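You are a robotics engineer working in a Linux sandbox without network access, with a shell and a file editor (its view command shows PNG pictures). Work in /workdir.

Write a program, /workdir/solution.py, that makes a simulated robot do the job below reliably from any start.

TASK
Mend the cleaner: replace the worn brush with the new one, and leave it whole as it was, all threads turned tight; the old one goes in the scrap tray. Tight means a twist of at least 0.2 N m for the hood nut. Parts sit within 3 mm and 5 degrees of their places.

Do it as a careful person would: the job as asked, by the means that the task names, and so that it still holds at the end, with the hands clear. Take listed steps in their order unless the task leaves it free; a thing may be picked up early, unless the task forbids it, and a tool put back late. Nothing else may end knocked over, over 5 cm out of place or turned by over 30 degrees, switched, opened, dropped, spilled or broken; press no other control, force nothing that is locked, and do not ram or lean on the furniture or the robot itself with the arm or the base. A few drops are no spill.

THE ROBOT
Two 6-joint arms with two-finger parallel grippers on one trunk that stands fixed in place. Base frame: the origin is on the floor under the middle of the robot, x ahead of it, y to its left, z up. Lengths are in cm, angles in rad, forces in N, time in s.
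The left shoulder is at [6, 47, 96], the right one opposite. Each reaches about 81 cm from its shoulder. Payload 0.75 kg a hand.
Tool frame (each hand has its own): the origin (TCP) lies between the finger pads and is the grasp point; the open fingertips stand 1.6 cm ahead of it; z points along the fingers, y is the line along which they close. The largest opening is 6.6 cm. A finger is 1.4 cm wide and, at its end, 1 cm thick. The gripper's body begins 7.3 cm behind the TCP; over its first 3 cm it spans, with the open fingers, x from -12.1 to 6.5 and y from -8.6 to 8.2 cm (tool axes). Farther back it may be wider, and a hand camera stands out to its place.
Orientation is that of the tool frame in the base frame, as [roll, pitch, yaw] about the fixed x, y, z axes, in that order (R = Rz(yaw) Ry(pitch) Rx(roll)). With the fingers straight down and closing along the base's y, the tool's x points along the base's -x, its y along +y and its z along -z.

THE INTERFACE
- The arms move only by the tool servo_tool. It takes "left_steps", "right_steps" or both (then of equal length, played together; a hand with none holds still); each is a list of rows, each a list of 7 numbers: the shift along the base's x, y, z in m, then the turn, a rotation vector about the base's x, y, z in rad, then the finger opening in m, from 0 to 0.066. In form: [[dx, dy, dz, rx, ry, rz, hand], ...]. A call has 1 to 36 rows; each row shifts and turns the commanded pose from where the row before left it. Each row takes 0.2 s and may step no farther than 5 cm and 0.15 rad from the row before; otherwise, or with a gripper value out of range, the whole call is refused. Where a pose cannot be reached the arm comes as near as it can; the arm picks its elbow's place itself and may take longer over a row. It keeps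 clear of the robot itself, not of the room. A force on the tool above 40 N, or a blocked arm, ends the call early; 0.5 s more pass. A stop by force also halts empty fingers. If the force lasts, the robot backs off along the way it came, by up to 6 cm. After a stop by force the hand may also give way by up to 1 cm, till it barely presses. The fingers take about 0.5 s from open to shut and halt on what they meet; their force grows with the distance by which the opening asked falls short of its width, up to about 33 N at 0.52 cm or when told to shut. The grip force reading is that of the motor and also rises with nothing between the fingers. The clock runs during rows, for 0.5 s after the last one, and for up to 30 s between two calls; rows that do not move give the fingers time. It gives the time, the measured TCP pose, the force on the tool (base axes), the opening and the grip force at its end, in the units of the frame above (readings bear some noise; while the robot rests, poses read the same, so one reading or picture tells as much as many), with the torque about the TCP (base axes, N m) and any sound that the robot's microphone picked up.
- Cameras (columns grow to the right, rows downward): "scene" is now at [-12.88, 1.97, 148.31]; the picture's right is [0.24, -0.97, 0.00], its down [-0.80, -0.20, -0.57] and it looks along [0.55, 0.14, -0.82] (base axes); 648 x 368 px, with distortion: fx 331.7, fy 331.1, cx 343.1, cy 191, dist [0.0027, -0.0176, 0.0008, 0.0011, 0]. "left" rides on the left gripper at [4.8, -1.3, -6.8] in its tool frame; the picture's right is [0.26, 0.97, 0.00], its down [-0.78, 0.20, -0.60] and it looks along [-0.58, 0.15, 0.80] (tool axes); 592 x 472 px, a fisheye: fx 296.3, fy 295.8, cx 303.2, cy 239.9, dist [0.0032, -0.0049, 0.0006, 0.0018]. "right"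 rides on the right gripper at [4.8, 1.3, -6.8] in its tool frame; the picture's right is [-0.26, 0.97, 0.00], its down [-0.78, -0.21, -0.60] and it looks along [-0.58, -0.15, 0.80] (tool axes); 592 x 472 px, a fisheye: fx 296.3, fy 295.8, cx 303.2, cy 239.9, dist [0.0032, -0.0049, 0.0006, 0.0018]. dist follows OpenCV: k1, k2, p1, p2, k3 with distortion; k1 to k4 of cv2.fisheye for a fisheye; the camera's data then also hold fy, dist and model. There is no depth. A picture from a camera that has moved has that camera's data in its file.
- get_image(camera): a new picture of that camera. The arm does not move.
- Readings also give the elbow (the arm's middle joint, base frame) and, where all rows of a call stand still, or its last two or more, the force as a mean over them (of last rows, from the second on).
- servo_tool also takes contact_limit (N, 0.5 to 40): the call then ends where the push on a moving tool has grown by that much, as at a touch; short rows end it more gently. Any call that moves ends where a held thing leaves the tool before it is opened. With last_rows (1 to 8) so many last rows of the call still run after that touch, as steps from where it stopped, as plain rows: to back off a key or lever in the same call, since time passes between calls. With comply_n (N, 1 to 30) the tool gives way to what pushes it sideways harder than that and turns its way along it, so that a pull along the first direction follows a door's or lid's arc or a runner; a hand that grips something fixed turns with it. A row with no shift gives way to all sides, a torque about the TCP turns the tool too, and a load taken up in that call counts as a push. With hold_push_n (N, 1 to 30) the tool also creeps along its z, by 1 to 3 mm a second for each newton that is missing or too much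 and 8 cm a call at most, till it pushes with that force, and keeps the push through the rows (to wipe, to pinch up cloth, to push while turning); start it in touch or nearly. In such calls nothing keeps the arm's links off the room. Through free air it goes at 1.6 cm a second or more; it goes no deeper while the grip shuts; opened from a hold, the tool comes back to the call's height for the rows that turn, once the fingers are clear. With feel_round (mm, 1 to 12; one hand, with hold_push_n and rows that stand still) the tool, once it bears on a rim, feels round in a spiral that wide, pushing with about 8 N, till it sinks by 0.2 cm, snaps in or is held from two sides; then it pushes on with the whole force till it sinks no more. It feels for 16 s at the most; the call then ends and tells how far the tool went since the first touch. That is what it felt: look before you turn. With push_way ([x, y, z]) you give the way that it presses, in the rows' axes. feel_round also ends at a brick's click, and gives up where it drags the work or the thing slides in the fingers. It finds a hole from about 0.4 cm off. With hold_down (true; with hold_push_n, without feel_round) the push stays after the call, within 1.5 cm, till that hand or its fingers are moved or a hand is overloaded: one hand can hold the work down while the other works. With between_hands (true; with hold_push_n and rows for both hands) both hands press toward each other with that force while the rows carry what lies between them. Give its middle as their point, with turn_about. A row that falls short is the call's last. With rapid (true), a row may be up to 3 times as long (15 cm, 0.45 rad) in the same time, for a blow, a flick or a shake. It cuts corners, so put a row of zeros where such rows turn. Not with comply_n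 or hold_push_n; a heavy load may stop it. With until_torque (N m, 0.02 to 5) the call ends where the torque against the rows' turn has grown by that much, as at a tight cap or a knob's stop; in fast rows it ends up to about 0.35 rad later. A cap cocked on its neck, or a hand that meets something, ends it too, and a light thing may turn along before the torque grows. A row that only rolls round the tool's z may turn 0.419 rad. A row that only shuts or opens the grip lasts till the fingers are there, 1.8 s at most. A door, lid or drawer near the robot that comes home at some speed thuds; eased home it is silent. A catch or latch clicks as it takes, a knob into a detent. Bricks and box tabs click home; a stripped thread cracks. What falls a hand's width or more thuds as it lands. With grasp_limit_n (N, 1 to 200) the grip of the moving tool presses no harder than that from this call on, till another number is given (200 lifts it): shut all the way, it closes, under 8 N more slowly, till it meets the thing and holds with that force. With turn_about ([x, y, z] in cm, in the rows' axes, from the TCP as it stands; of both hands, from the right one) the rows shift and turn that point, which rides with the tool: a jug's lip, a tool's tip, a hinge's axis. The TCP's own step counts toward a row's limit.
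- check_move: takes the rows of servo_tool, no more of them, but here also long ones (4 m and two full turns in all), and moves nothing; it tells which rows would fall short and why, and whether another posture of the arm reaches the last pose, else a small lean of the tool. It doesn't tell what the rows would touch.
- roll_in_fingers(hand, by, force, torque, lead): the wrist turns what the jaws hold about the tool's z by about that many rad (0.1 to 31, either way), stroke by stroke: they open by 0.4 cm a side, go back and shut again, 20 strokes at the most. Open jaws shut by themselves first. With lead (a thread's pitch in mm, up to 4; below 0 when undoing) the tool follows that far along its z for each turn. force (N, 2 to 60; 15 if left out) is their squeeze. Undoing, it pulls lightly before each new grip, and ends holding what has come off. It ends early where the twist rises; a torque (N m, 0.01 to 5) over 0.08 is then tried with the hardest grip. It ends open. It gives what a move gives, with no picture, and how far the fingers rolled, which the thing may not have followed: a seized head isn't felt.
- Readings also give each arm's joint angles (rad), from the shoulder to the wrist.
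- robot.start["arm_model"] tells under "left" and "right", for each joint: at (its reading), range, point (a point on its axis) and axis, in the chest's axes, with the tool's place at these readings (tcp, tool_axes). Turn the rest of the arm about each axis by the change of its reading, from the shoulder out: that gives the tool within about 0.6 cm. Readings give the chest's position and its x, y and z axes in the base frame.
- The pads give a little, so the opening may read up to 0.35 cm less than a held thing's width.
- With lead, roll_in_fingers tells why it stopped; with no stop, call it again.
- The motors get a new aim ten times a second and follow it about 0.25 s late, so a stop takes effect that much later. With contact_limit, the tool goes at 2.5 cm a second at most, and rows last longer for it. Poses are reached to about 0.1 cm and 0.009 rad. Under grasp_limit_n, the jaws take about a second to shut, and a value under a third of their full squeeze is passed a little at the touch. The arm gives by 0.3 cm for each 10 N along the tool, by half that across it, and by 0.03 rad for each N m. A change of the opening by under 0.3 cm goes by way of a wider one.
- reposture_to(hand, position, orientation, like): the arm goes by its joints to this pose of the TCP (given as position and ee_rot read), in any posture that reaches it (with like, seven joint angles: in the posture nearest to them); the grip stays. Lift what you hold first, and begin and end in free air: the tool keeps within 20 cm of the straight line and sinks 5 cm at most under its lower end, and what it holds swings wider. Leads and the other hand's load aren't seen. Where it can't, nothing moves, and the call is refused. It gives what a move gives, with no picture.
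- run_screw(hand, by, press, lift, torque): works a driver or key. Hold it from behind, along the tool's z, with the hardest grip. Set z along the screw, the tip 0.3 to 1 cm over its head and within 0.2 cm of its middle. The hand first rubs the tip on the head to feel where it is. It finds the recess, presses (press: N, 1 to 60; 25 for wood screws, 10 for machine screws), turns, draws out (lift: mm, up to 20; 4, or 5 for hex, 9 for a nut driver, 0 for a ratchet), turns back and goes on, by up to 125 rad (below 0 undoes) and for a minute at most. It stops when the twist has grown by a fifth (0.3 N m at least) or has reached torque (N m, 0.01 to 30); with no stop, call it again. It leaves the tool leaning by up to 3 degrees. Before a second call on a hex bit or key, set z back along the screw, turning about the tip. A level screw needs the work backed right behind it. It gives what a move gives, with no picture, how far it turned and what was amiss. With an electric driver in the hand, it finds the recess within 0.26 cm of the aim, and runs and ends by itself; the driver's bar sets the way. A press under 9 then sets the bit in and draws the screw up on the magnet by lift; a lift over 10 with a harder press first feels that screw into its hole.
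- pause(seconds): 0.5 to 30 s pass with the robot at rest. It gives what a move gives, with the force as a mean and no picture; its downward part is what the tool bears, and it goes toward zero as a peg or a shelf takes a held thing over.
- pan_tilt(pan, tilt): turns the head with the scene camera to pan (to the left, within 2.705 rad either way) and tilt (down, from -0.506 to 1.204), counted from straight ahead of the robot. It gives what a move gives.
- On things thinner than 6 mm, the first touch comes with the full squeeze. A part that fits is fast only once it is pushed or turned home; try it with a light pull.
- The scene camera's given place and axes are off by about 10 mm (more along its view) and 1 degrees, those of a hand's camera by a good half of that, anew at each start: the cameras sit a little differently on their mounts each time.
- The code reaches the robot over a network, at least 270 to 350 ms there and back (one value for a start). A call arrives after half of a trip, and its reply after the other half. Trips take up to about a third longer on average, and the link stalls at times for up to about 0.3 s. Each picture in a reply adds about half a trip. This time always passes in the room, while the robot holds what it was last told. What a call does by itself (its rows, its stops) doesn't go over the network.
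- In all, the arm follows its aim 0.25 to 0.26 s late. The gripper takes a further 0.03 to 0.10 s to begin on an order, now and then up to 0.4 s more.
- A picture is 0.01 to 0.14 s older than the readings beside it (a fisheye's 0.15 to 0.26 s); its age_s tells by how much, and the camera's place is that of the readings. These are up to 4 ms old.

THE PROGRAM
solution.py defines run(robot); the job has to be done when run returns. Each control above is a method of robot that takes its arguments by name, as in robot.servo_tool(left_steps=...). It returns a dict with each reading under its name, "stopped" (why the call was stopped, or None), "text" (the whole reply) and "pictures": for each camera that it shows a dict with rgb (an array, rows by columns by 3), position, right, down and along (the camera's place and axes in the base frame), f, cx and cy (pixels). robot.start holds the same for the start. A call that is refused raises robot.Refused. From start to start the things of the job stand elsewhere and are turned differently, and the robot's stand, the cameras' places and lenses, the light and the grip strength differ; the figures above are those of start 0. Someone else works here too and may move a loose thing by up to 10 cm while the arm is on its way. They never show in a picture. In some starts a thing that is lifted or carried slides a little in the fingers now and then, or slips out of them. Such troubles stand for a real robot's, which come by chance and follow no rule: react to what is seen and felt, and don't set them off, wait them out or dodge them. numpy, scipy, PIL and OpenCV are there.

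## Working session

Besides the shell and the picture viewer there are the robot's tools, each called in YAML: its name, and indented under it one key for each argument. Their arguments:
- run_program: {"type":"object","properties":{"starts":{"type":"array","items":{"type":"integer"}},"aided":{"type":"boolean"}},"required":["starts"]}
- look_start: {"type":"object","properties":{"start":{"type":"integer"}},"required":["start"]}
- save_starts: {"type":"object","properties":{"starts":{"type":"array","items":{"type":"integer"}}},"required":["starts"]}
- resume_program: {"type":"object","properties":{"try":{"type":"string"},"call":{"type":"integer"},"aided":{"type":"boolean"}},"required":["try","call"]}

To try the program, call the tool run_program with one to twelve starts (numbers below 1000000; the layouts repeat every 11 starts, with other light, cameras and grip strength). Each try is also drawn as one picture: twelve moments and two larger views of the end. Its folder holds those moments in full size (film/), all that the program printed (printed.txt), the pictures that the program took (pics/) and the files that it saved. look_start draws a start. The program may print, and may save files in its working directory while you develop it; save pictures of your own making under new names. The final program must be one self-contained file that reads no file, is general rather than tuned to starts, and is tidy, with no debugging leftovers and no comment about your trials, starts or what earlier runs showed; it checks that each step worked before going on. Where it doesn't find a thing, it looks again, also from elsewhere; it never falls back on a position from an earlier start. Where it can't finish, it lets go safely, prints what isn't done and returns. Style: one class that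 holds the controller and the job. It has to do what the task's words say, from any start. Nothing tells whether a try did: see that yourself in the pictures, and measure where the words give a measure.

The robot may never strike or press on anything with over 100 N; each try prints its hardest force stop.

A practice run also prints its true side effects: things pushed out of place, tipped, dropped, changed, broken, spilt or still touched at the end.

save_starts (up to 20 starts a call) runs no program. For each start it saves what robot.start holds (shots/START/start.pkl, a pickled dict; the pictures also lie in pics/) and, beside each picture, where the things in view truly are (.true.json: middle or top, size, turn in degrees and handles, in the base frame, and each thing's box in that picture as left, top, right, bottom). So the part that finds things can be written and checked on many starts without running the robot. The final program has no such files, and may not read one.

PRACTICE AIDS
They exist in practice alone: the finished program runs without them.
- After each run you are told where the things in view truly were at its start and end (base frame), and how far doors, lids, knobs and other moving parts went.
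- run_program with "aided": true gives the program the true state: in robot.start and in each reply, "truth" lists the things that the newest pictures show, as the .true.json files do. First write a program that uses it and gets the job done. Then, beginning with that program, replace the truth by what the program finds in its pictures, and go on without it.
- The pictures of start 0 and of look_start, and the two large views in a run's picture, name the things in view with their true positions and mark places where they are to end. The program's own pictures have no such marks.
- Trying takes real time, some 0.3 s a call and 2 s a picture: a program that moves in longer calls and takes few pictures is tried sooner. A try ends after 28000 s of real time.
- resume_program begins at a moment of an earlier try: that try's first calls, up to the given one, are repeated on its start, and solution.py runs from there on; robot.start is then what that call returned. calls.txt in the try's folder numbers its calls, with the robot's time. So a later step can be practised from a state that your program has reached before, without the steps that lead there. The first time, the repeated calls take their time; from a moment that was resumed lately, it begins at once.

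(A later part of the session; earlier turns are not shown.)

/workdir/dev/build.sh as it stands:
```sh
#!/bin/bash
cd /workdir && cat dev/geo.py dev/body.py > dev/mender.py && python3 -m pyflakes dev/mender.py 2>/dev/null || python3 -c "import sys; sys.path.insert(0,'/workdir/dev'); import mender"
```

```bash
cd /workdir; grep -n -B14 -A6 "!!" runs/066_start337/log.txt | head -60 | cut -c1-190; echo; echo ==== 340; awk -F'[][ ]+' '$2>=222 && $2<=240' runs/066_start340/log.txt | cut -c1-170 | head -50; echo ==== 339;  awk -F'[][ ]+' '$2>=362 && $2<=378' runs/066_start339/log.txt | cut -c1-170 | head -40
```

```text
93-[  71  180.9]   look m=0.90 hand [ -5.42   0.    16.14 -44.53   1.39] corr [-0.01  0.01 -0.  ] 0.0deg
94-[  72  184.6]   move 4 [ -5.59   0.03  13.7  -45.03   0.63] err [ 0.05  0.08 -0.18] dq [-1.33 -1.07  8.23  0.72 -4.87 -3.  ] F [-4.8  4.2 -3.3] gap 4.19
95-[  73  184.6]      TRUE hood nut [(5.66, -0.0, 11.9, 0.0, 0), (-5.59, 0.07, 12.3, -18.0, 0)]
96-[  73  185.8]   fingers 0 (200,) 2.4 32.6 [ -5.66   0.03  13.64 -45.12   0.47]
97-[  74  185.8]      TRUE hood nut [(5.66, -0.0, 11.9, 0.0, 0), (-5.59, 0.07, 12.4, -93.0, 0)]
98-[  74  189.5]   roll 2.5 {} ->2.489 [  -5.67    0.01   13.76 -119.21    0.22] twist -0.03 gap 2.4
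99-[  76  192.1]   fingers 4.1 () 4.1 0.0 [  -5.71    0.02   13.7  -119.2     0.26]
100-[  77  194.5]   push 4 [  -5.71    0.04   16.2  -119.2     1.34] err [-0.03 -0.04 -0.25] dq [-0.01  6.76 -4.68  2.02  0.56 -0.08] F [ 5.  -4.7 -2.2] gap 4.1
101-[  78  199.8]   move 18 [ -5.59   0.05  16.2  -45.03   1.44] err [-0.02  0.06 -0.11] dq [ 0.66  0.39  2.98 -1.27  0.17  6.36] F [-7.8  6.4 -4.1] gap 4.1
102-[  79  199.8]   look m=0.92 hand [ -5.59   0.14  16.08 -44.69   1.25] corr [ 0.02  0.03 -0.01] 0.0deg
103-[  80  203.3]   move 4 [ -5.59   0.03  13.78 -45.03   0.64] err [-0.03 -0.04  0.15] dq [ 0.34  1.08 -7.25  0.61  5.39 -1.  ] F [ 3.1 -3.2 -0.1] gap 4.1
104-[  81  204.8]   fingers 0 (200,) 2.32 32.9 [ -5.61  -0.05  13.93 -45.1    0.72]
105-[  82  204.8]      TRUE hood nut [(5.66, -0.0, 11.9, 0.0, 0), (-5.59, 0.07, 12.4, -167.0, 0)]
106-[  82  208.5]   roll 2.5 {} ->2.489 [  -5.76   -0.05   14.05 -119.3     0.51] twist -0.02 gap 2.32
107:[  83  208.5]   !! servo_tool stopped in row 5 (left hand): the force on the tool passed its limit at 40 N (the readings are from after the stop); the commanded pose is now the measured 
108-[  83  208.5]      TRUE hood nut [(5.66, -0.0, 11.9, 0.0, 0), (-5.59, 0.07, 12.4, -166.0, 0)]
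109-[  86  215.0]   pull False rise -0.04 F [15.4, -12.2, 8.4] peaks [ 0.03 -0.06 -0.05 -0.04]
110-[  88  217.9]   fingers 4.1 () 4.06 0.0 [  -5.7    -0.04   14.07 -119.43    0.67]
111-[  89  220.4]   push 4 [  -5.7    -0.02   16.2  -119.44    1.51] err [-0.03  0.25 -1.04] dq [ -0.01   6.44  22.08   0.03 -11.86   0.18] F [ 4.9 -3.1 -4. ] gap 4.06
112-[  90  225.7]   move 18 [ -5.59   0.05  16.2  -45.03   1.44] err [ 0.22  0.11 -0.34] dq [ -6.66  -6.07  23.03   7.62 -16.73  -4.65] F [ 4.3 -2.9 -1.6] gap 4.06
113-[  91  225.7]   look m=0.91 hand [ -5.39   0.18  15.83 -44.92   1.29] corr [-0.02  0.01 -0.03] 0.0deg
--
376-[ 274  652.7]   move 3 [   0.34    0.08   14.   -179.99    2.54] err [ 0.1  -0.04  0.01] dq [-2.    1.08 -2.3   1.48 -1.3  -1.13] F [ 7.5 -3.8  0.7] gap 4.82
377-[ 275  652.7]   look m=0.85 hand [   0.45    0.04   13.98 -179.96    2.67] corr [ 0.01  0.01 -0.03] 0.0deg
378-[ 276  656.2]   move 3 [   0.27    0.03   13.42 -179.87    2.31] err [ 0.07 -0.02  0.06] dq [-1.76 -3.79  5.36  1.9  -6.   -3.46] F [ 7.1 -3.   0.1] gap 4.82
379-[ 277  656.2]      TRUE bearing bridge [(0.07, -0.07, 9.7, 0.0, 2)]
380-[ 277  656.2]      TRUE brush hood [(0.14, -0.14, 7.4, 0.0, 2)]
381-[ 277  656.2]      TRUE splash guard [(0.0, -0.0, 10.8, 0.0, 2)]
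382-[ 277  658.5]   move 3 [   0.27    0.     12.17 -179.88    1.74] err [ 0.06 -0.06 -0.03] dq [-0.81  0.81 -0.66 -0.12 -3.38  0.41] F [ 20.3 -14.5   3.1] gap 4.83
383-[ 278  658.5]      TRUE bearing bridge [(0.07, -0.07, 9.7, 0.0, 0)]
384-[ 278  658.5]      TRUE brush hood [(0.07, -0.07, 7.3, 0.0, 0)]
385-[ 278  658.5]      TRUE splash guard [(-0.07, -0.07, 10.8, 0.0, 0)]
386-[ 278  660.8]   fingers 0 (10,) 3.17 8.6 [   0.33   -0.02   12.47 -179.75    1.87]
387-[ 279  663.5]   push 5 [   0.31    0.07   16.7  -179.68    4.3 ] err [-0.02  0.1  -0.7 ] dq [ 0.01  7.51  8.43 -0.04 -5.61  1.44] F [ 23.3 -14.6   0.4] gap 3.17
388-[ 280  663.5]   look m=0.50 hand [   0.29    0.18   15.99 -179.61    3.69] corr [ 0.    0.01 -0.01] 0.0deg held m=0.91 [0.36 0.   1.98] [-0.06  0.18  0.24] at [-0.04  0.05 14.02  0.15  3
389-[ 281  667.4] push 3 [   0.28    0.19   16.75 -179.6     4.  ] err [-0.13 -0.12  0.05] dq [ 2.    4.35 -9.96  2.    4.03 -0.  ] F [ 9.4 -7.3  0.9] gap 3.17
390:[ 282  667.4] !! servo_tool stopped in row 16 (left hand): the held thing left the tool; the commanded pose is now the measured one []
391-[ 283  672.7] move 13 [ 11.65   5.02  16.61 115.82   1.17] err [-0.1  -0.02  0.09] dq [  1.55  -8.9   13.95   0.44 -10.08  -2.43] F [-6.   2.7 -1.4] gap 0.02
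392-[ 285  675.0] fingers 1.62 () 1.57 0.0 [ 11.56   4.98  16.7  115.48   1.51]
393-[ 285  675.0] > pick guard
394-[ 286  676.2]   fingers 4.800000000000001 () 4.82 0.1 [ 11.54   5.02  16.64 115.48   1.4 ]
395-[ 286  676.2]   > find guard
396-[ 287  676.2]     look m=0.84 hand [ 11.56   5.01  16.66 115.48   1.43] corr [ 0.02 -0.02  0.02] 0.0deg

==== 340
[ 222  539.9]   look m=0.50 hand [-12.36  10.05  17.89 -16.72  16.86] corr [ 0.   -0.    0.01] 0.2deg held m=0.94 [5.25 0.02 0.37] [ -26.27    0.96 -177.9 ] at [ -7.66   
[ 222  539.9] > fit_on guard
[ 222  539.9]   > park guard
[ 223  539.9]        TRUE hood nut [(25.1, 13.79, 0.7, 107.0, 0)]
[ 223  539.9]     spot tray True bench m=0.88 [-14.46   1.22  -0.01  59.68   0.05]
[ 223  539.9]     spot brush True bench m=0.79 [16.95 15.76 -0.03  0.01  0.08]
[ 223  539.9]     > put_down
[ 224  548.0]       move 21 [ -10.08   12.98   17.78 -179.92   16.81] err [-0.09 -0.16  0.14] dq [ 0.63 -3.33 -0.51  1.94 -6.82  3.39] F [ 5.4 -5.9  0.3] gap 3.13
[ 225  551.4]       move 8 [ -10.08   12.98    5.38 -179.92   16.81] err [-0.03 -0.06 -0.08] dq [ 0.64  1.66  0.18 -1.45 -4.37 -0.32] F [ 3.8 -3.8 -2.6] gap 3.13
[ 226  551.4]       look m=0.50 hand [-10.11  12.92   5.3  179.94  16.8 ] corr [0. 0. 0.] 0.0deg held m=0.90 [5.25 0.02 0.37] [ -26.55    0.7  -177.92] at [-15.03  12.95 
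[ 227  555.9]       push 9 [ -10.08   12.98    1.49 -179.96   16.98] err [ 0.01 -0.07  0.44] dq [ 1.16 -8.55 -1.6  -1.52  9.38  4.51] F [ 2.  -3.7  5.5] gap 3.13
[ 229  558.4]       fingers 4.800000000000001 () 4.83 0.1 [ -10.08   12.87    1.93 -179.63   17.14]
[ 230  562.7]       push 13 [ -10.08   12.87   17.09 -179.63   17.14] err [-0.04  0.15  0.27] dq [  0.99 -10.05   6.33   0.65   0.52   1.62] F [-2.3  3.2 -0.9] gap 4.83
[ 231  562.7]        TRUE hood nut [(25.1, 13.79, 0.7, 107.0, 0), (15.27, 3.96, 0.7, 48.0, 0)]
[ 231  562.7]     look m=0.87 hand [ -10.15   13.07   17.35 -179.66   16.94] corr [-0.02  0.04 -0.01] 0.2deg
[ 231  562.7]     spot guard True bench m=0.93 [ -15.     12.94    0.01 -179.89    0.01]
[ 231  562.7]   > pick guard
[ 231  562.7]     > find guard
[ 232  566.8]       move 6 [-15.    12.94  16.2  180.     0.  ] err [ 0.01  0.03 -0.07] dq [-0.43  2.31 -1.23  0.43  2.87 -2.77] F [ 3.5 -3.2 -1.4] gap 4.83
[ 233  566.8]       look m=0.65 hand [-14.97  12.97  16.13 179.78   0.21] corr [ 0.01 -0.    0.  ] 0.1deg
[ 233  566.8]       spot guard True bench m=0.97 [ -15.04   12.91    0.07 -179.86    0.01]
[ 234  570.5]     move 3 [ -14.69   12.92   16.2  -179.86    0.01] err [ 0.03 -0.   -0.07] dq [-0.75  1.81 -0.54  0.41  0.34 -1.28] F [ 2.1 -2.7 -1.5] gap 4.83
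[ 235  570.5]        TRUE splash guard [(-18.03, 17.47, 0.4, 176.0, 0)]
[ 235  573.5]     move 7 [ -14.69   12.92    3.67 -179.86    0.01] err [0.08 0.   0.08] dq [-0.75 -1.66 -0.43 -3.21  2.68 -0.73] F [ 3.1 -2.7 -2.5] gap 4.83
[ 236  573.5]     look m=0.50 hand [ -14.61   12.92    3.76 -179.98    0.15] corr [-0. -0.  0.] 0.0deg
[ 236  573.5]     try guard bench m=0.02 [-15.04  12.96   0.07 179.65   0.01]
[ 236  573.5]     search 0 None 0.1s
[ 236  573.5]     search 3 [-18.    17.6    0.   174.41   0.  ] 0.8s
[ 236  573.5]     spot guard True bench m=0.90 [-18.06  17.58  -0.02 176.14   0.17]
[ 236  573.5] MISHAP Trying again: the guard has moved.
[ 238  578.0] fingers 4.800000000000001 () 4.83 0.1 [ -14.61   12.92    3.76 -179.98    0.15]
[ 239  581.9] push 11 [ -14.61   12.92   16.2  -179.98    0.15] err [-0.05  0.04  0.25] dq [-0.   -7.39  2.76  3.05 -0.34 -3.47] F [-2.8  1.3  0. ] gap 4.83
[ 239  581.9] > pick guard
[ 239  581.9]   > find guard
[ 240  584.5]     move 5 [-18.06  17.58  16.2  180.     0.  ] err [-0.03 -0.08  0.27] dq [ 0.41 -4.14 -4.03  0.42  3.96  7.64] F [-2.6  1.9 -1.1] gap 4.83
==== 339
[ 362  938.7]        TRUE hood nut [(-10.96, 15.06, 0.7, 45.0, 0), (11.03, 9.05, 0.7, 60.0, 0)]
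[ 362  938.7]     look m=0.88 hand [  10.29   -5.33   16.81 -179.55   12.81] corr [-0.   -0.01  0.15] 0.2deg
[ 362  938.7]     search 2 [11.   -6.33  0.   31.81  0.  ] 0.1s
[ 362  938.7]     try bridge astray m=0.97 [11.08 -6.24  0.1  32.57  2.35]
[ 362  938.7]     spot bridge True astray m=0.97 [11.08 -6.24  0.1  32.57  2.35]
[ 363  944.5]   move 13 [14.77 -3.33 16.19 32.42 12.54] err [ 0.12  0.11 -0.45] dq [ -2.83  -2.59  19.93   0.99 -17.4   -1.41] F [-7.3  2.4 -4.1] gap 4.0
[ 364  947.6]   move 7 [14.81 -3.41  3.74 32.51  8.21] err [0.04 0.16 0.33] dq [ -0.88 -21.22  31.74  -3.01 -16.24   0.63] F [11.1 -2.9 -0.6] gap 4.0
[ 365  947.6]   look m=0.50 hand [14.85 -3.25  4.07 32.55  8.54] corr [0. 0. 0.] 0.0deg
[ 365  947.6]   try bridge astray m=0.79 [11.23 -6.17  0.12 32.17  6.57]
[ 365  947.6]   search 3 [11.18 -6.34  0.1  32.57  2.35] 0.1s
[ 365  947.6]   try bridge astray m=0.79 [11.22 -6.17  0.12 32.17  6.58]
[ 365  947.6]   search 4 [11.2  -6.2   0.   32.57  0.  ] 3.1s
[ 365  947.6]   try bridge bench m=0.77 [11.16 -6.13  0.08 32.59  0.09]
[ 365  947.6]   search 2 [11.1  -6.1   0.   32.57  0.  ] 0.1s
[ 365  947.6]   try bridge astray m=0.79 [11.25 -6.17  0.15 32.15  7.51]
[ 365  947.6]   search 2 [11.12 -5.77  0.47 32.57 22.92] 0.1s
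[ 365  947.6]   try bridge astray m=0.79 [11.24 -6.17  0.13 32.21  7.04]
[ 365  947.6]   search 2 [11.28 -6.18  0.47 32.57 22.92] 0.1s
[ 365  947.6]   try bridge astray m=0.79 [11.19 -6.2   0.07 32.34  5.83]
[ 365  947.6]   search 1 [11.05 -5.66  0.87 32.57 45.84] 0.1s
[ 365  947.6]   search 2 [11.35 -6.14  0.87 32.57 45.84] 0.1s
[ 365  947.6]   search 1 [ 11.29  -6.17   1.19 -57.43  80.21] 0.1s
[ 365  947.6]   search 1 [ 11.11  -5.63   1.19 122.57  80.21] 0.1s
[ 365  947.6]   search 2 [11.15 -5.93  0.92 32.57  8.02] 0.1s
[ 365  947.6]   try bridge astray m=0.66 [11.37 -6.    0.48 31.55  8.94]
[ 365  947.6]   search 3 [11.25 -5.87  0.92 32.57  8.02] 0.1s
[ 365  947.6]   search 3 [11.1  -5.65  1.82 26.84 16.04] 0.1s
[ 365  947.6]   search 2 [11.89 -5.23  1.82 38.3  16.04] 0.1s
[ 365  947.6]   search 2 [11.04 -5.38  2.87 26.84 25.78] 0.1s
[ 365  947.6]   search 2 [ 9.98 -5.48  2.87 44.03 25.78] 0.1s
[ 365  947.6]   search 3 [11.   -6.15  0.   32.57  0.  ] 0.1s
[ 365  947.6]   try bridge astray m=0.79 [11.25 -6.17  0.15 32.15  7.51]
[ 365  947.6]   search 3 [10.92 -5.87  0.47 32.57 22.92] 0.1s
[ 365  947.6]   try bridge astray m=0.79 [11.25 -6.17  0.14 32.19  7.03]
[ 365  947.6]   search 2 [11.08 -6.13  0.47 32.57 22.92] 0.1s
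[ 365  947.6]   try bridge astray m=0.66 [11.42 -6.08  0.4  31.94 14.84]
[ 365  947.6]   search 1 [10.85 -5.46  0.87 32.57 45.84] 0.1s
[ 365  947.6]   search 3 [11.15 -6.24  0.87 32.57 45.84] 0.1s
[ 365  947.6]   search 2 [ 10.49  -5.07   1.19 -57.43  80.21] 0.1s
[ 365  947.6]   search 1 [ 11.18  -6.05   1.19 116.84  80.21] 0.1s
```

```bash
cd /workdir; echo '{"truth":1}' > dev/cfg.json; bash dev/build.sh; cp dev/mender.py dev/single_v12.py; cp dev/body.py dev/body_v12.py; cp dev/mender.py solution.py; awk 'length>120' solution.py | wc -l; diff dev/single_v11.py solution.py; grep -n "open(\|import " solution.py
```

```text
0
356a357
> PLATE_HOLDS, OFF_CENTRE = (0, 5, -5), 2.5
1146c1147,1148
<         The hood is taken however askew if it hangs on its studs; close to something, higher up and tipped away from it.
---
>         A plate whose middle is barred is taken near an end. The hood is taken however askew if it hangs on its studs;
>         close to something, higher up and tipped away from it.
1153c1155,1158
<             hand = self.plainest(grips, openings, thing, pose[:3, 2])
---
>             for shift in np.outer([0] if thing.round else PLATE_HOLDS, pose[:3, 0]):
>                 hand = self.plainest([frame(shift) @ grip for grip in grips], openings, thing, pose[:3, 2])
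>                 if hand is not None:
>                     break
1328c1333
<         self.note(thing, "hand", self.close_on(thing, GENTLE_GRIP))
---
>         self.note(thing, "hand", self.close_on(thing, FIRM_GRIP if abs(grip[0, 3]) > OFF_CENTRE else GENTLE_GRIP))
1415c1420
<         """Parks the held part and takes it anew if the hand leans on it by more than an angle, or it looks amiss."""
---
>         """Parks the held part and takes it anew if it is held at more than a lean or by an end, or looks amiss."""
1417c1422
<         if -thing.pose[2, 2] < np.cos(lean) or thing.match < FAIR_MATCH:
---
>         if -thing.pose[2, 2] < np.cos(lean) or abs(inv(thing.pose)[0, 3]) > OFF_CENTRE or thing.match < FAIR_MATCH:
2:from contextlib import suppress
3:from itertools import combinations, islice, product, tee
4:from types import SimpleNamespace
6:import cv2
7:import numpy as np
8:from numpy.linalg import inv, norm
9:from scipy.linalg import block_diag, eigh
10:from scipy.ndimage import gaussian_filter1d
11:from scipy.spatial import ConvexHull, KDTree
12:from scipy.spatial.transform import Rotation
```

run_program:
  starts: [348,349,350,351,352,353,354,355,356,357,358,359]
  aided: false

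```text
start 348: the program ran to its end; ended at 1738 s after 742 calls; force stops 0; side effects: none; picture: runs/067_start348/film.png
truly, at the start (base frame, cm): new brush middle [50.5, 28.9, 76.3], turned 52.0 degrees; brush hood middle [55.5, 15.2, 81.3], turned -135.0 degrees; splash guard middle [55.5, 15.2, 84.8], turned -135.0 degrees; hood nut middle [59.5, 19.2, 85.9], turned -135.0 degrees; hood nut middle [51.5, 11.3, 85.9], turned -135.0 degrees; scrap top [42.2, 9.4, 74.6], turned -134.0 degrees; scrap tray middle [42.2, 9.5, 75.5], turned -134.0 degrees
truly, at the end (base frame, cm): new brush middle [54.3, 14.0, 80.7], turned -69.0 degrees; bearing bridge middle [55.5, 15.1, 83.7], turned -135.0 degrees; brush hood middle [55.5, 15.2, 81.3], turned -135.0 degrees; splash guard middle [55.5, 15.1, 84.8], turned -135.0 degrees; hood nut middle [59.5, 19.2, 85.9], turned 12.0 degrees; hood nut middle [51.5, 11.3, 85.9], turned -48.0 degrees; worn brush middle [42.5, 9.4, 76.9], turned -133.0 degrees; scrap top [42.2, 9.4, 74.6], turned -134.0 degrees
Trying again: the bridge left the fingers.
Trying again: the brush left the fingers.
Trying again: the brush didn't look right in the fingers.
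Trying again: a pose is out of the arm's reach.
The cleaner is mended.

start 349: the program ran to its end; ended at 1369 s after 627 calls; force stops 0; side effects: none; picture: runs/067_start349/film.png
truly, at the start (base frame, cm): new brush middle [38.0, 9.5, 76.3], turned -131.0 degrees; brush hood middle [52.0, 11.7, 81.3], turned -135.0 degrees; splash guard middle [52.0, 11.7, 84.8], turned -135.0 degrees; hood nut middle [55.9, 15.6, 85.9], turned -135.0 degrees; hood nut middle [48.0, 7.7, 85.9], turned -135.0 degrees; scrap top [52.9, -0.6, 74.4], turned 110.0 degrees; scrap tray middle [52.9, -0.6, 75.2], turned 110.0 degrees; leaflet middle [71.1, -11.3, 87.3], turned -131.0 degrees
truly, at the end (base frame, cm): new brush middle [50.7, 10.5, 80.7], turned -130.0 degrees; bearing bridge middle [52.0, 11.6, 83.7], turned -135.0 degrees; brush hood middle [52.1, 11.6, 81.3], turned -135.0 degrees; splash guard middle [52.1, 11.7, 84.8], turned -135.0 degrees; hood nut middle [55.9, 15.6, 85.9], turned -56.0 degrees; hood nut middle [48.0, 7.7, 85.9], turned -44.0 degrees; worn brush middle [53.4, 0.0, 76.7], turned -63.0 degrees; scrap top [52.9, -0.6, 74.4], turned 110.0 degrees
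The cleaner is mended.

start 350: the program ran to its end; ended at 1313 s after 603 calls; force stops 0; side effects: none; picture: runs/067_start350/film.png
truly, at the start (base frame, cm): new brush middle [59.3, 38.0, 76.3], turned -85.0 degrees; brush hood middle [52.0, 18.7, 81.3], turned -135.0 degrees; splash guard middle [52.0, 18.7, 84.8], turned -135.0 degrees; hood nut middle [55.9, 22.7, 85.9], turned -135.0 degrees; hood nut middle [48.0, 14.8, 85.9], turned -135.0 degrees; scrap top [34.3, 11.0, 74.4], turned -135.0 degrees; scrap tray middle [34.3, 11.0, 75.2], turned -135.0 degrees
truly, at the end (base frame, cm): bearing bridge middle [52.0, 18.7, 83.7], turned -135.0 degrees; brush hood middle [52.0, 18.6, 81.3], turned -135.0 degrees; splash guard middle [52.0, 18.7, 84.8], turned -135.0 degrees; hood nut middle [55.9, 22.7, 85.9], turned -48.0 degrees; hood nut middle [48.0, 14.8, 85.9], turned -24.0 degrees; worn brush middle [34.9, 11.2, 76.7], turned -134.0 degrees; scrap top [34.3, 11.0, 74.4], turned -135.0 degrees
The cleaner is mended.

start 351: the program ran to its end; ended at 1622 s after 749 calls; force stops 0; side effects: none; picture: runs/067_start351/film.png
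truly, at the start (base frame, cm): new brush middle [56.2, 38.2, 76.3], turned 62.0 degrees; brush hood middle [55.5, 15.2, 81.3], turned -135.0 degrees; splash guard middle [55.5, 15.2, 84.8], turned -135.0 degrees; hood nut middle [59.5, 19.2, 85.9], turned -135.0 degrees; hood nut middle [51.5, 11.3, 85.9], turned -135.0 degrees; scrap top [44.3, 6.0, 74.6], turned -162.0 degrees; scrap tray middle [44.3, 6.0, 75.5], turned -162.0 degrees; leaflet middle [74.1, -4.7, 87.3], turned -144.0 degrees
truly, at the end (base frame, cm): new brush middle [54.3, 14.0, 80.7], turned 64.0 degrees; bearing bridge middle [55.5, 15.2, 83.7], turned -135.0 degrees; brush hood middle [55.6, 15.2, 81.3], turned -135.0 degrees; splash guard middle [55.5, 15.1, 84.8], turned -135.0 degrees; hood nut middle [59.5, 19.2, 85.9], turned 43.0 degrees; hood nut middle [51.5, 11.3, 85.9], turned -37.0 degrees; worn brush middle [44.4, 5.8, 76.9], turned -155.0 degrees; scrap top [44.3, 6.0, 74.6], turned -162.0 degrees
Trying again: the brush has moved.
The cleaner is mended.

start 352: the program ran to its end; ended at 1359 s after 600 calls; force stops 0; side effects: none; picture: runs/067_start352/film.png
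truly, at the start (base frame, cm): new brush middle [52.4, 38.8, 76.3], turned 24.0 degrees; brush hood middle [52.0, 18.7, 81.3], turned -135.0 degrees; splash guard middle [52.0, 18.7, 84.8], turned -135.0 degrees; hood nut middle [55.9, 22.7, 85.9], turned -135.0 degrees; hood nut middle [48.0, 14.8, 85.9], turned -135.0 degrees; scrap top [34.3, 11.0, 74.4], turned -135.0 degrees; scrap tray middle [34.3, 11.0, 75.2], turned -135.0 degrees
truly, at the end (base frame, cm): bearing bridge middle [52.0, 18.7, 83.7], turned -135.0 degrees; brush hood middle [52.1, 18.7, 81.3], turned -135.0 degrees; splash guard middle [52.0, 18.7, 84.8], turned -135.0 degrees; hood nut middle [55.9, 22.7, 85.9], turned -16.0 degrees; hood nut middle [48.0, 14.8, 85.9], turned -40.0 degrees; worn brush middle [34.4, 10.6, 76.7], turned -135.0 degrees; scrap top [34.3, 10.9, 74.4], turned -135.0 degrees
The cleaner is mended.

start 353: the program ran to its end; ended at 1488 s after 663 calls; force stops 0; side effects: none; picture: runs/067_start353/film.png
truly, at the start (base frame, cm): new brush middle [42.3, 15.6, 76.3], turned 54.0 degrees; brush hood middle [52.0, 11.7, 81.3], turned -135.0 degrees; splash guard middle [52.0, 11.7, 84.8], turned -135.0 degrees; hood nut middle [55.9, 15.6, 85.9], turned -135.0 degrees; hood nut middle [48.0, 7.7, 85.9], turned -135.0 degrees; scrap top [34.3, 3.9, 74.4], turned -135.0 degrees; scrap tray middle [34.3, 3.9, 75.2], turned -135.0 degrees
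truly, at the end (base frame, cm): bearing bridge middle [52.0, 11.6, 83.7], turned -135.0 degrees; brush hood middle [52.1, 11.7, 81.3], turned -135.0 degrees; splash guard middle [52.0, 11.6, 84.8], turned -135.0 degrees; hood nut middle [55.9, 15.6, 85.9], turned -30.0 degrees; hood nut middle [48.0, 7.7, 85.9], turned -37.0 degrees; worn brush middle [34.6, 3.7, 76.7], turned -134.0 degrees; scrap top [34.3, 3.9, 74.4], turned -135.0 degrees; scrap tray middle [34.3, 3.9, 75.2], turned -135.0 degrees
The cleaner is mended.

start 354: the program ran to its end; ended at 1562 s after 717 calls; force stops 0; side effects: none; picture: runs/067_start354/film.png
truly, at the start (base frame, cm): new brush middle [65.5, 11.0, 76.3], turned -133.0 degrees; brush hood middle [52.0, 11.7, 81.3], turned -135.0 degrees; splash guard middle [52.0, 11.7, 84.8], turned -135.0 degrees; hood nut middle [55.9, 15.6, 85.9], turned -135.0 degrees; hood nut middle [48.0, 7.7, 85.9], turned -135.0 degrees; scrap top [42.9, -0.5, 74.6], turned 5.0 degrees; scrap tray middle [42.9, -0.6, 75.5], turned 5.0 degrees
truly, at the end (base frame, cm): bearing bridge middle [52.1, 11.7, 83.7], turned -135.0 degrees; brush hood middle [52.0, 11.6, 81.3], turned -135.0 degrees; splash guard middle [52.0, 11.6, 84.8], turned -135.0 degrees; hood nut middle [55.9, 15.6, 85.9], turned -26.0 degrees; hood nut middle [48.0, 7.7, 85.9], turned -42.0 degrees; worn brush middle [43.1, -0.7, 76.9], turned -85.0 degrees; scrap top [42.9, -0.5, 74.6], turned 5.0 degrees; scrap tray middle [42.9, -0.6, 75.5], turned 5.0 degrees
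The cleaner is mended.

start 355: the program ran to its end; ended at 1318 s after 598 calls; force stops 0; side effects: none; picture: runs/067_start355/film.png
truly, at the start (base frame, cm): new brush middle [48.3, 27.8, 76.3], turned -99.0 degrees; brush hood middle [52.0, 18.7, 81.3], turned -135.0 degrees; splash guard middle [52.0, 18.7, 84.8], turned -135.0 degrees; hood nut middle [55.9, 22.7, 85.9], turned -135.0 degrees; hood nut middle [48.0, 14.8, 85.9], turned -135.0 degrees; scrap top [41.5, 9.4, 74.8], turned 154.0 degrees; scrap tray middle [41.5, 9.3, 75.6], turned 154.0 degrees
truly, at the end (base frame, cm): bearing bridge middle [52.0, 18.7, 83.7], turned -135.0 degrees; brush hood middle [52.1, 18.7, 81.3], turned -135.0 degrees; splash guard middle [52.0, 18.6, 84.8], turned -135.0 degrees; hood nut middle [55.9, 22.7, 85.9], turned -61.0 degrees; hood nut middle [48.0, 14.8, 85.9], turned -41.0 degrees; worn brush middle [41.7, 9.2, 77.1], turned -130.0 degrees; scrap top [41.5, 9.4, 74.8], turned 154.0 degrees
The cleaner is mended.

start 356: the program ran to its end; ended at 1570 s after 696 calls; force stops 0; side effects: none; picture: runs/067_start356/film.png
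truly, at the start (base frame, cm): new brush middle [41.1, 14.0, 76.3], turned 1.0 degrees; brush hood middle [52.0, 11.7, 81.3], turned -135.0 degrees; splash guard middle [52.0, 11.7, 84.8], turned -135.0 degrees; hood nut middle [55.9, 15.6, 85.9], turned -135.0 degrees; hood nut middle [48.0, 7.7, 85.9], turned -135.0 degrees; scrap top [34.3, 3.9, 74.4], turned -135.0 degrees; scrap tray middle [34.3, 3.9, 75.2], turned -135.0 degrees
truly, at the end (base frame, cm): bearing bridge middle [52.0, 11.6, 83.7], turned -135.0 degrees; brush hood middle [52.0, 11.6, 81.3], turned -135.0 degrees; splash guard middle [52.0, 11.6, 84.8], turned -135.0 degrees; hood nut middle [55.9, 15.6, 85.9], turned -19.0 degrees; hood nut middle [48.0, 7.7, 85.9], turned -37.0 degrees; worn brush middle [34.4, 3.5, 76.7], turned -137.0 degrees; scrap top [34.3, 3.9, 74.4], turned -135.0 degrees; scrap tray middle [34.3, 3.9, 75.2], turned -135.0 degrees
Trying again: the nut left the fingers.
The cleaner is mended.

start 357: the program ran to its end; ended at 1349 s after 613 calls; force stops 0; side effects: none; picture: runs/067_start357/film.png
truly, at the start (base frame, cm): new brush middle [54.9, 27.6, 76.3], turned 62.0 degrees; brush hood middle [52.0, 11.7, 81.3], turned -135.0 degrees; splash guard middle [52.0, 11.7, 84.8], turned -135.0 degrees; hood nut middle [55.9, 15.6, 85.9], turned -135.0 degrees; hood nut middle [48.0, 7.7, 85.9], turned -135.0 degrees; scrap top [34.3, 3.9, 74.4], turned -135.0 degrees; scrap tray middle [34.3, 3.9, 75.2], turned -135.0 degrees
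truly, at the end (base frame, cm): bearing bridge middle [52.1, 11.7, 83.7], turned -135.0 degrees; brush hood middle [52.0, 11.6, 81.3], turned -135.0 degrees; splash guard middle [52.0, 11.6, 84.8], turned -135.0 degrees; hood nut middle [55.9, 15.6, 85.9], turned 6.0 degrees; hood nut middle [48.0, 7.7, 85.9], turned -99.0 degrees; worn brush middle [34.6, 3.6, 76.7], turned -158.0 degrees; scrap top [34.3, 3.9, 74.4], turned -135.0 degrees; scrap tray middle [34.3, 3.9, 75.2], turned -135.0 degrees
The cleaner is mended.

start 358: the program ran to its end; ended at 1453 s after 646 calls; force stops 0; side effects: none; picture: runs/067_start358/film.png
truly, at the start (base frame, cm): new brush middle [53.6, 38.5, 76.3], turned 60.0 degrees; brush hood middle [48.4, 22.3, 81.3], turned -135.0 degrees; splash guard middle [48.4, 22.3, 84.8], turned -135.0 degrees; hood nut middle [52.4, 26.3, 85.9], turned -135.0 degrees; hood nut middle [44.5, 18.3, 85.9], turned -135.0 degrees; scrap top [30.8, 14.5, 74.4], turned -135.0 degrees; scrap tray middle [30.8, 14.5, 75.2], turned -135.0 degrees; leaflet middle [64.3, 4.1, 87.3], turned -125.0 degrees
truly, at the end (base frame, cm): bearing bridge middle [48.5, 22.3, 83.7], turned -135.0 degrees; brush hood middle [48.5, 22.3, 81.3], turned -135.0 degrees; splash guard middle [48.5, 22.3, 84.8], turned -135.0 degrees; hood nut middle [52.4, 26.3, 85.9], turned 176.0 degrees; hood nut middle [44.5, 18.3, 85.9], turned -35.0 degrees; worn brush middle [31.1, 14.4, 76.7], turned -136.0 degrees; scrap top [30.8, 14.5, 74.4], turned -135.0 degrees
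Trying again: the bridge has moved.
The cleaner is mended.

start 359: the program ran to its end; ended at 1486 s after 671 calls; force stops 1, the hardest at 40 N; side effects: none; picture: runs/067_start359/film.png
truly, at the start (base frame, cm): new brush middle [50.6, 28.8, 76.3], turned 52.0 degrees; brush hood middle [55.5, 15.2, 81.3], turned -135.0 degrees; splash guard middle [55.5, 15.2, 84.8], turned -135.0 degrees; hood nut middle [59.5, 19.2, 85.9], turned -135.0 degrees; hood nut middle [51.5, 11.2, 85.9], turned -135.0 degrees; scrap top [42.2, 9.4, 74.6], turned -134.0 degrees; scrap tray middle [42.2, 9.4, 75.5], turned -134.0 degrees
truly, at the end (base frame, cm): bearing bridge middle [55.6, 15.2, 83.7], turned -135.0 degrees; brush hood middle [55.6, 15.1, 81.3], turned -135.0 degrees; splash guard middle [55.4, 15.2, 84.8], turned -135.0 degrees; hood nut middle [59.5, 19.2, 85.9], turned 11.0 degrees; hood nut middle [51.5, 11.2, 85.9], turned 38.0 degrees; worn brush middle [42.5, 9.2, 76.9], turned -134.0 degrees; scrap top [42.2, 9.4, 74.6], turned -134.0 degrees
The cleaner is mended.
```

View /workdir/runs/067_start348/film.png

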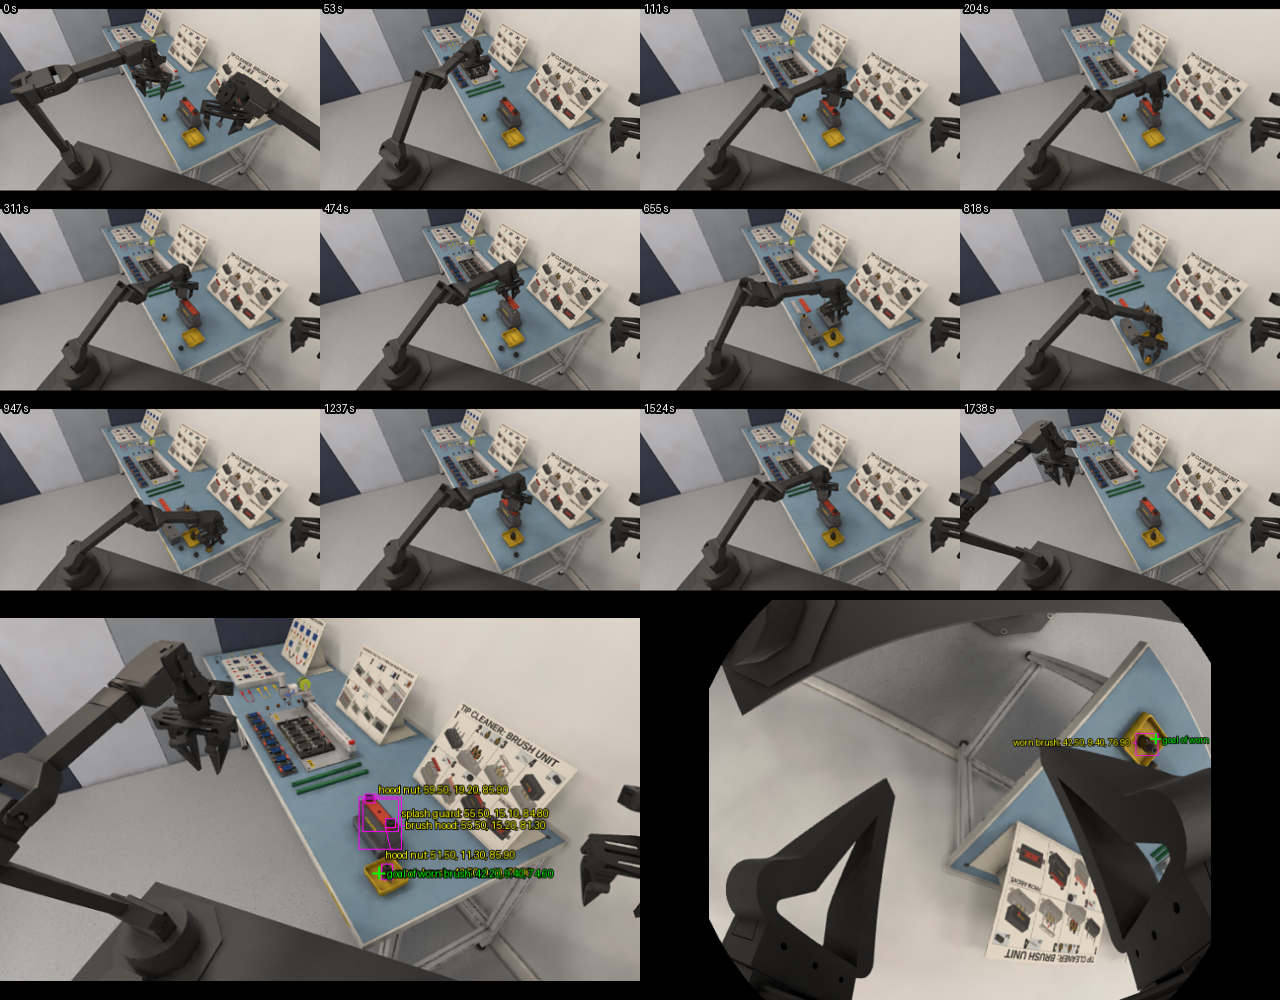

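```bash
cd /workdir; cmp solution.py runs/067_start359/solution.py && cmp solution.py dev/single_v12.py && echo same; wc -l solution.py; head -3 solution.py; grep -n -i -E "truth|debug|start [0-9]|trial|pickle|imwrite|open\(" solution.py; grep -n "print(" solution.py; grep -c "^class " solution.py
```

```text
same
1703 solution.py
"""Mends a tip cleaner: takes it apart, swaps the worn brush for the new one and puts it together again."""
from contextlib import suppress
from itertools import combinations, islice, product, tee
1608:                print(f"Trying again: {mishap}.")
1692:            print("The cleaner is mended.")
1694:            print(f"Stopped: {mishap}. Not done: {'; '.join(step[0] for step in steps)}.")
1699:            print(f"The hand isn't clear: {mishap}.")
1
```

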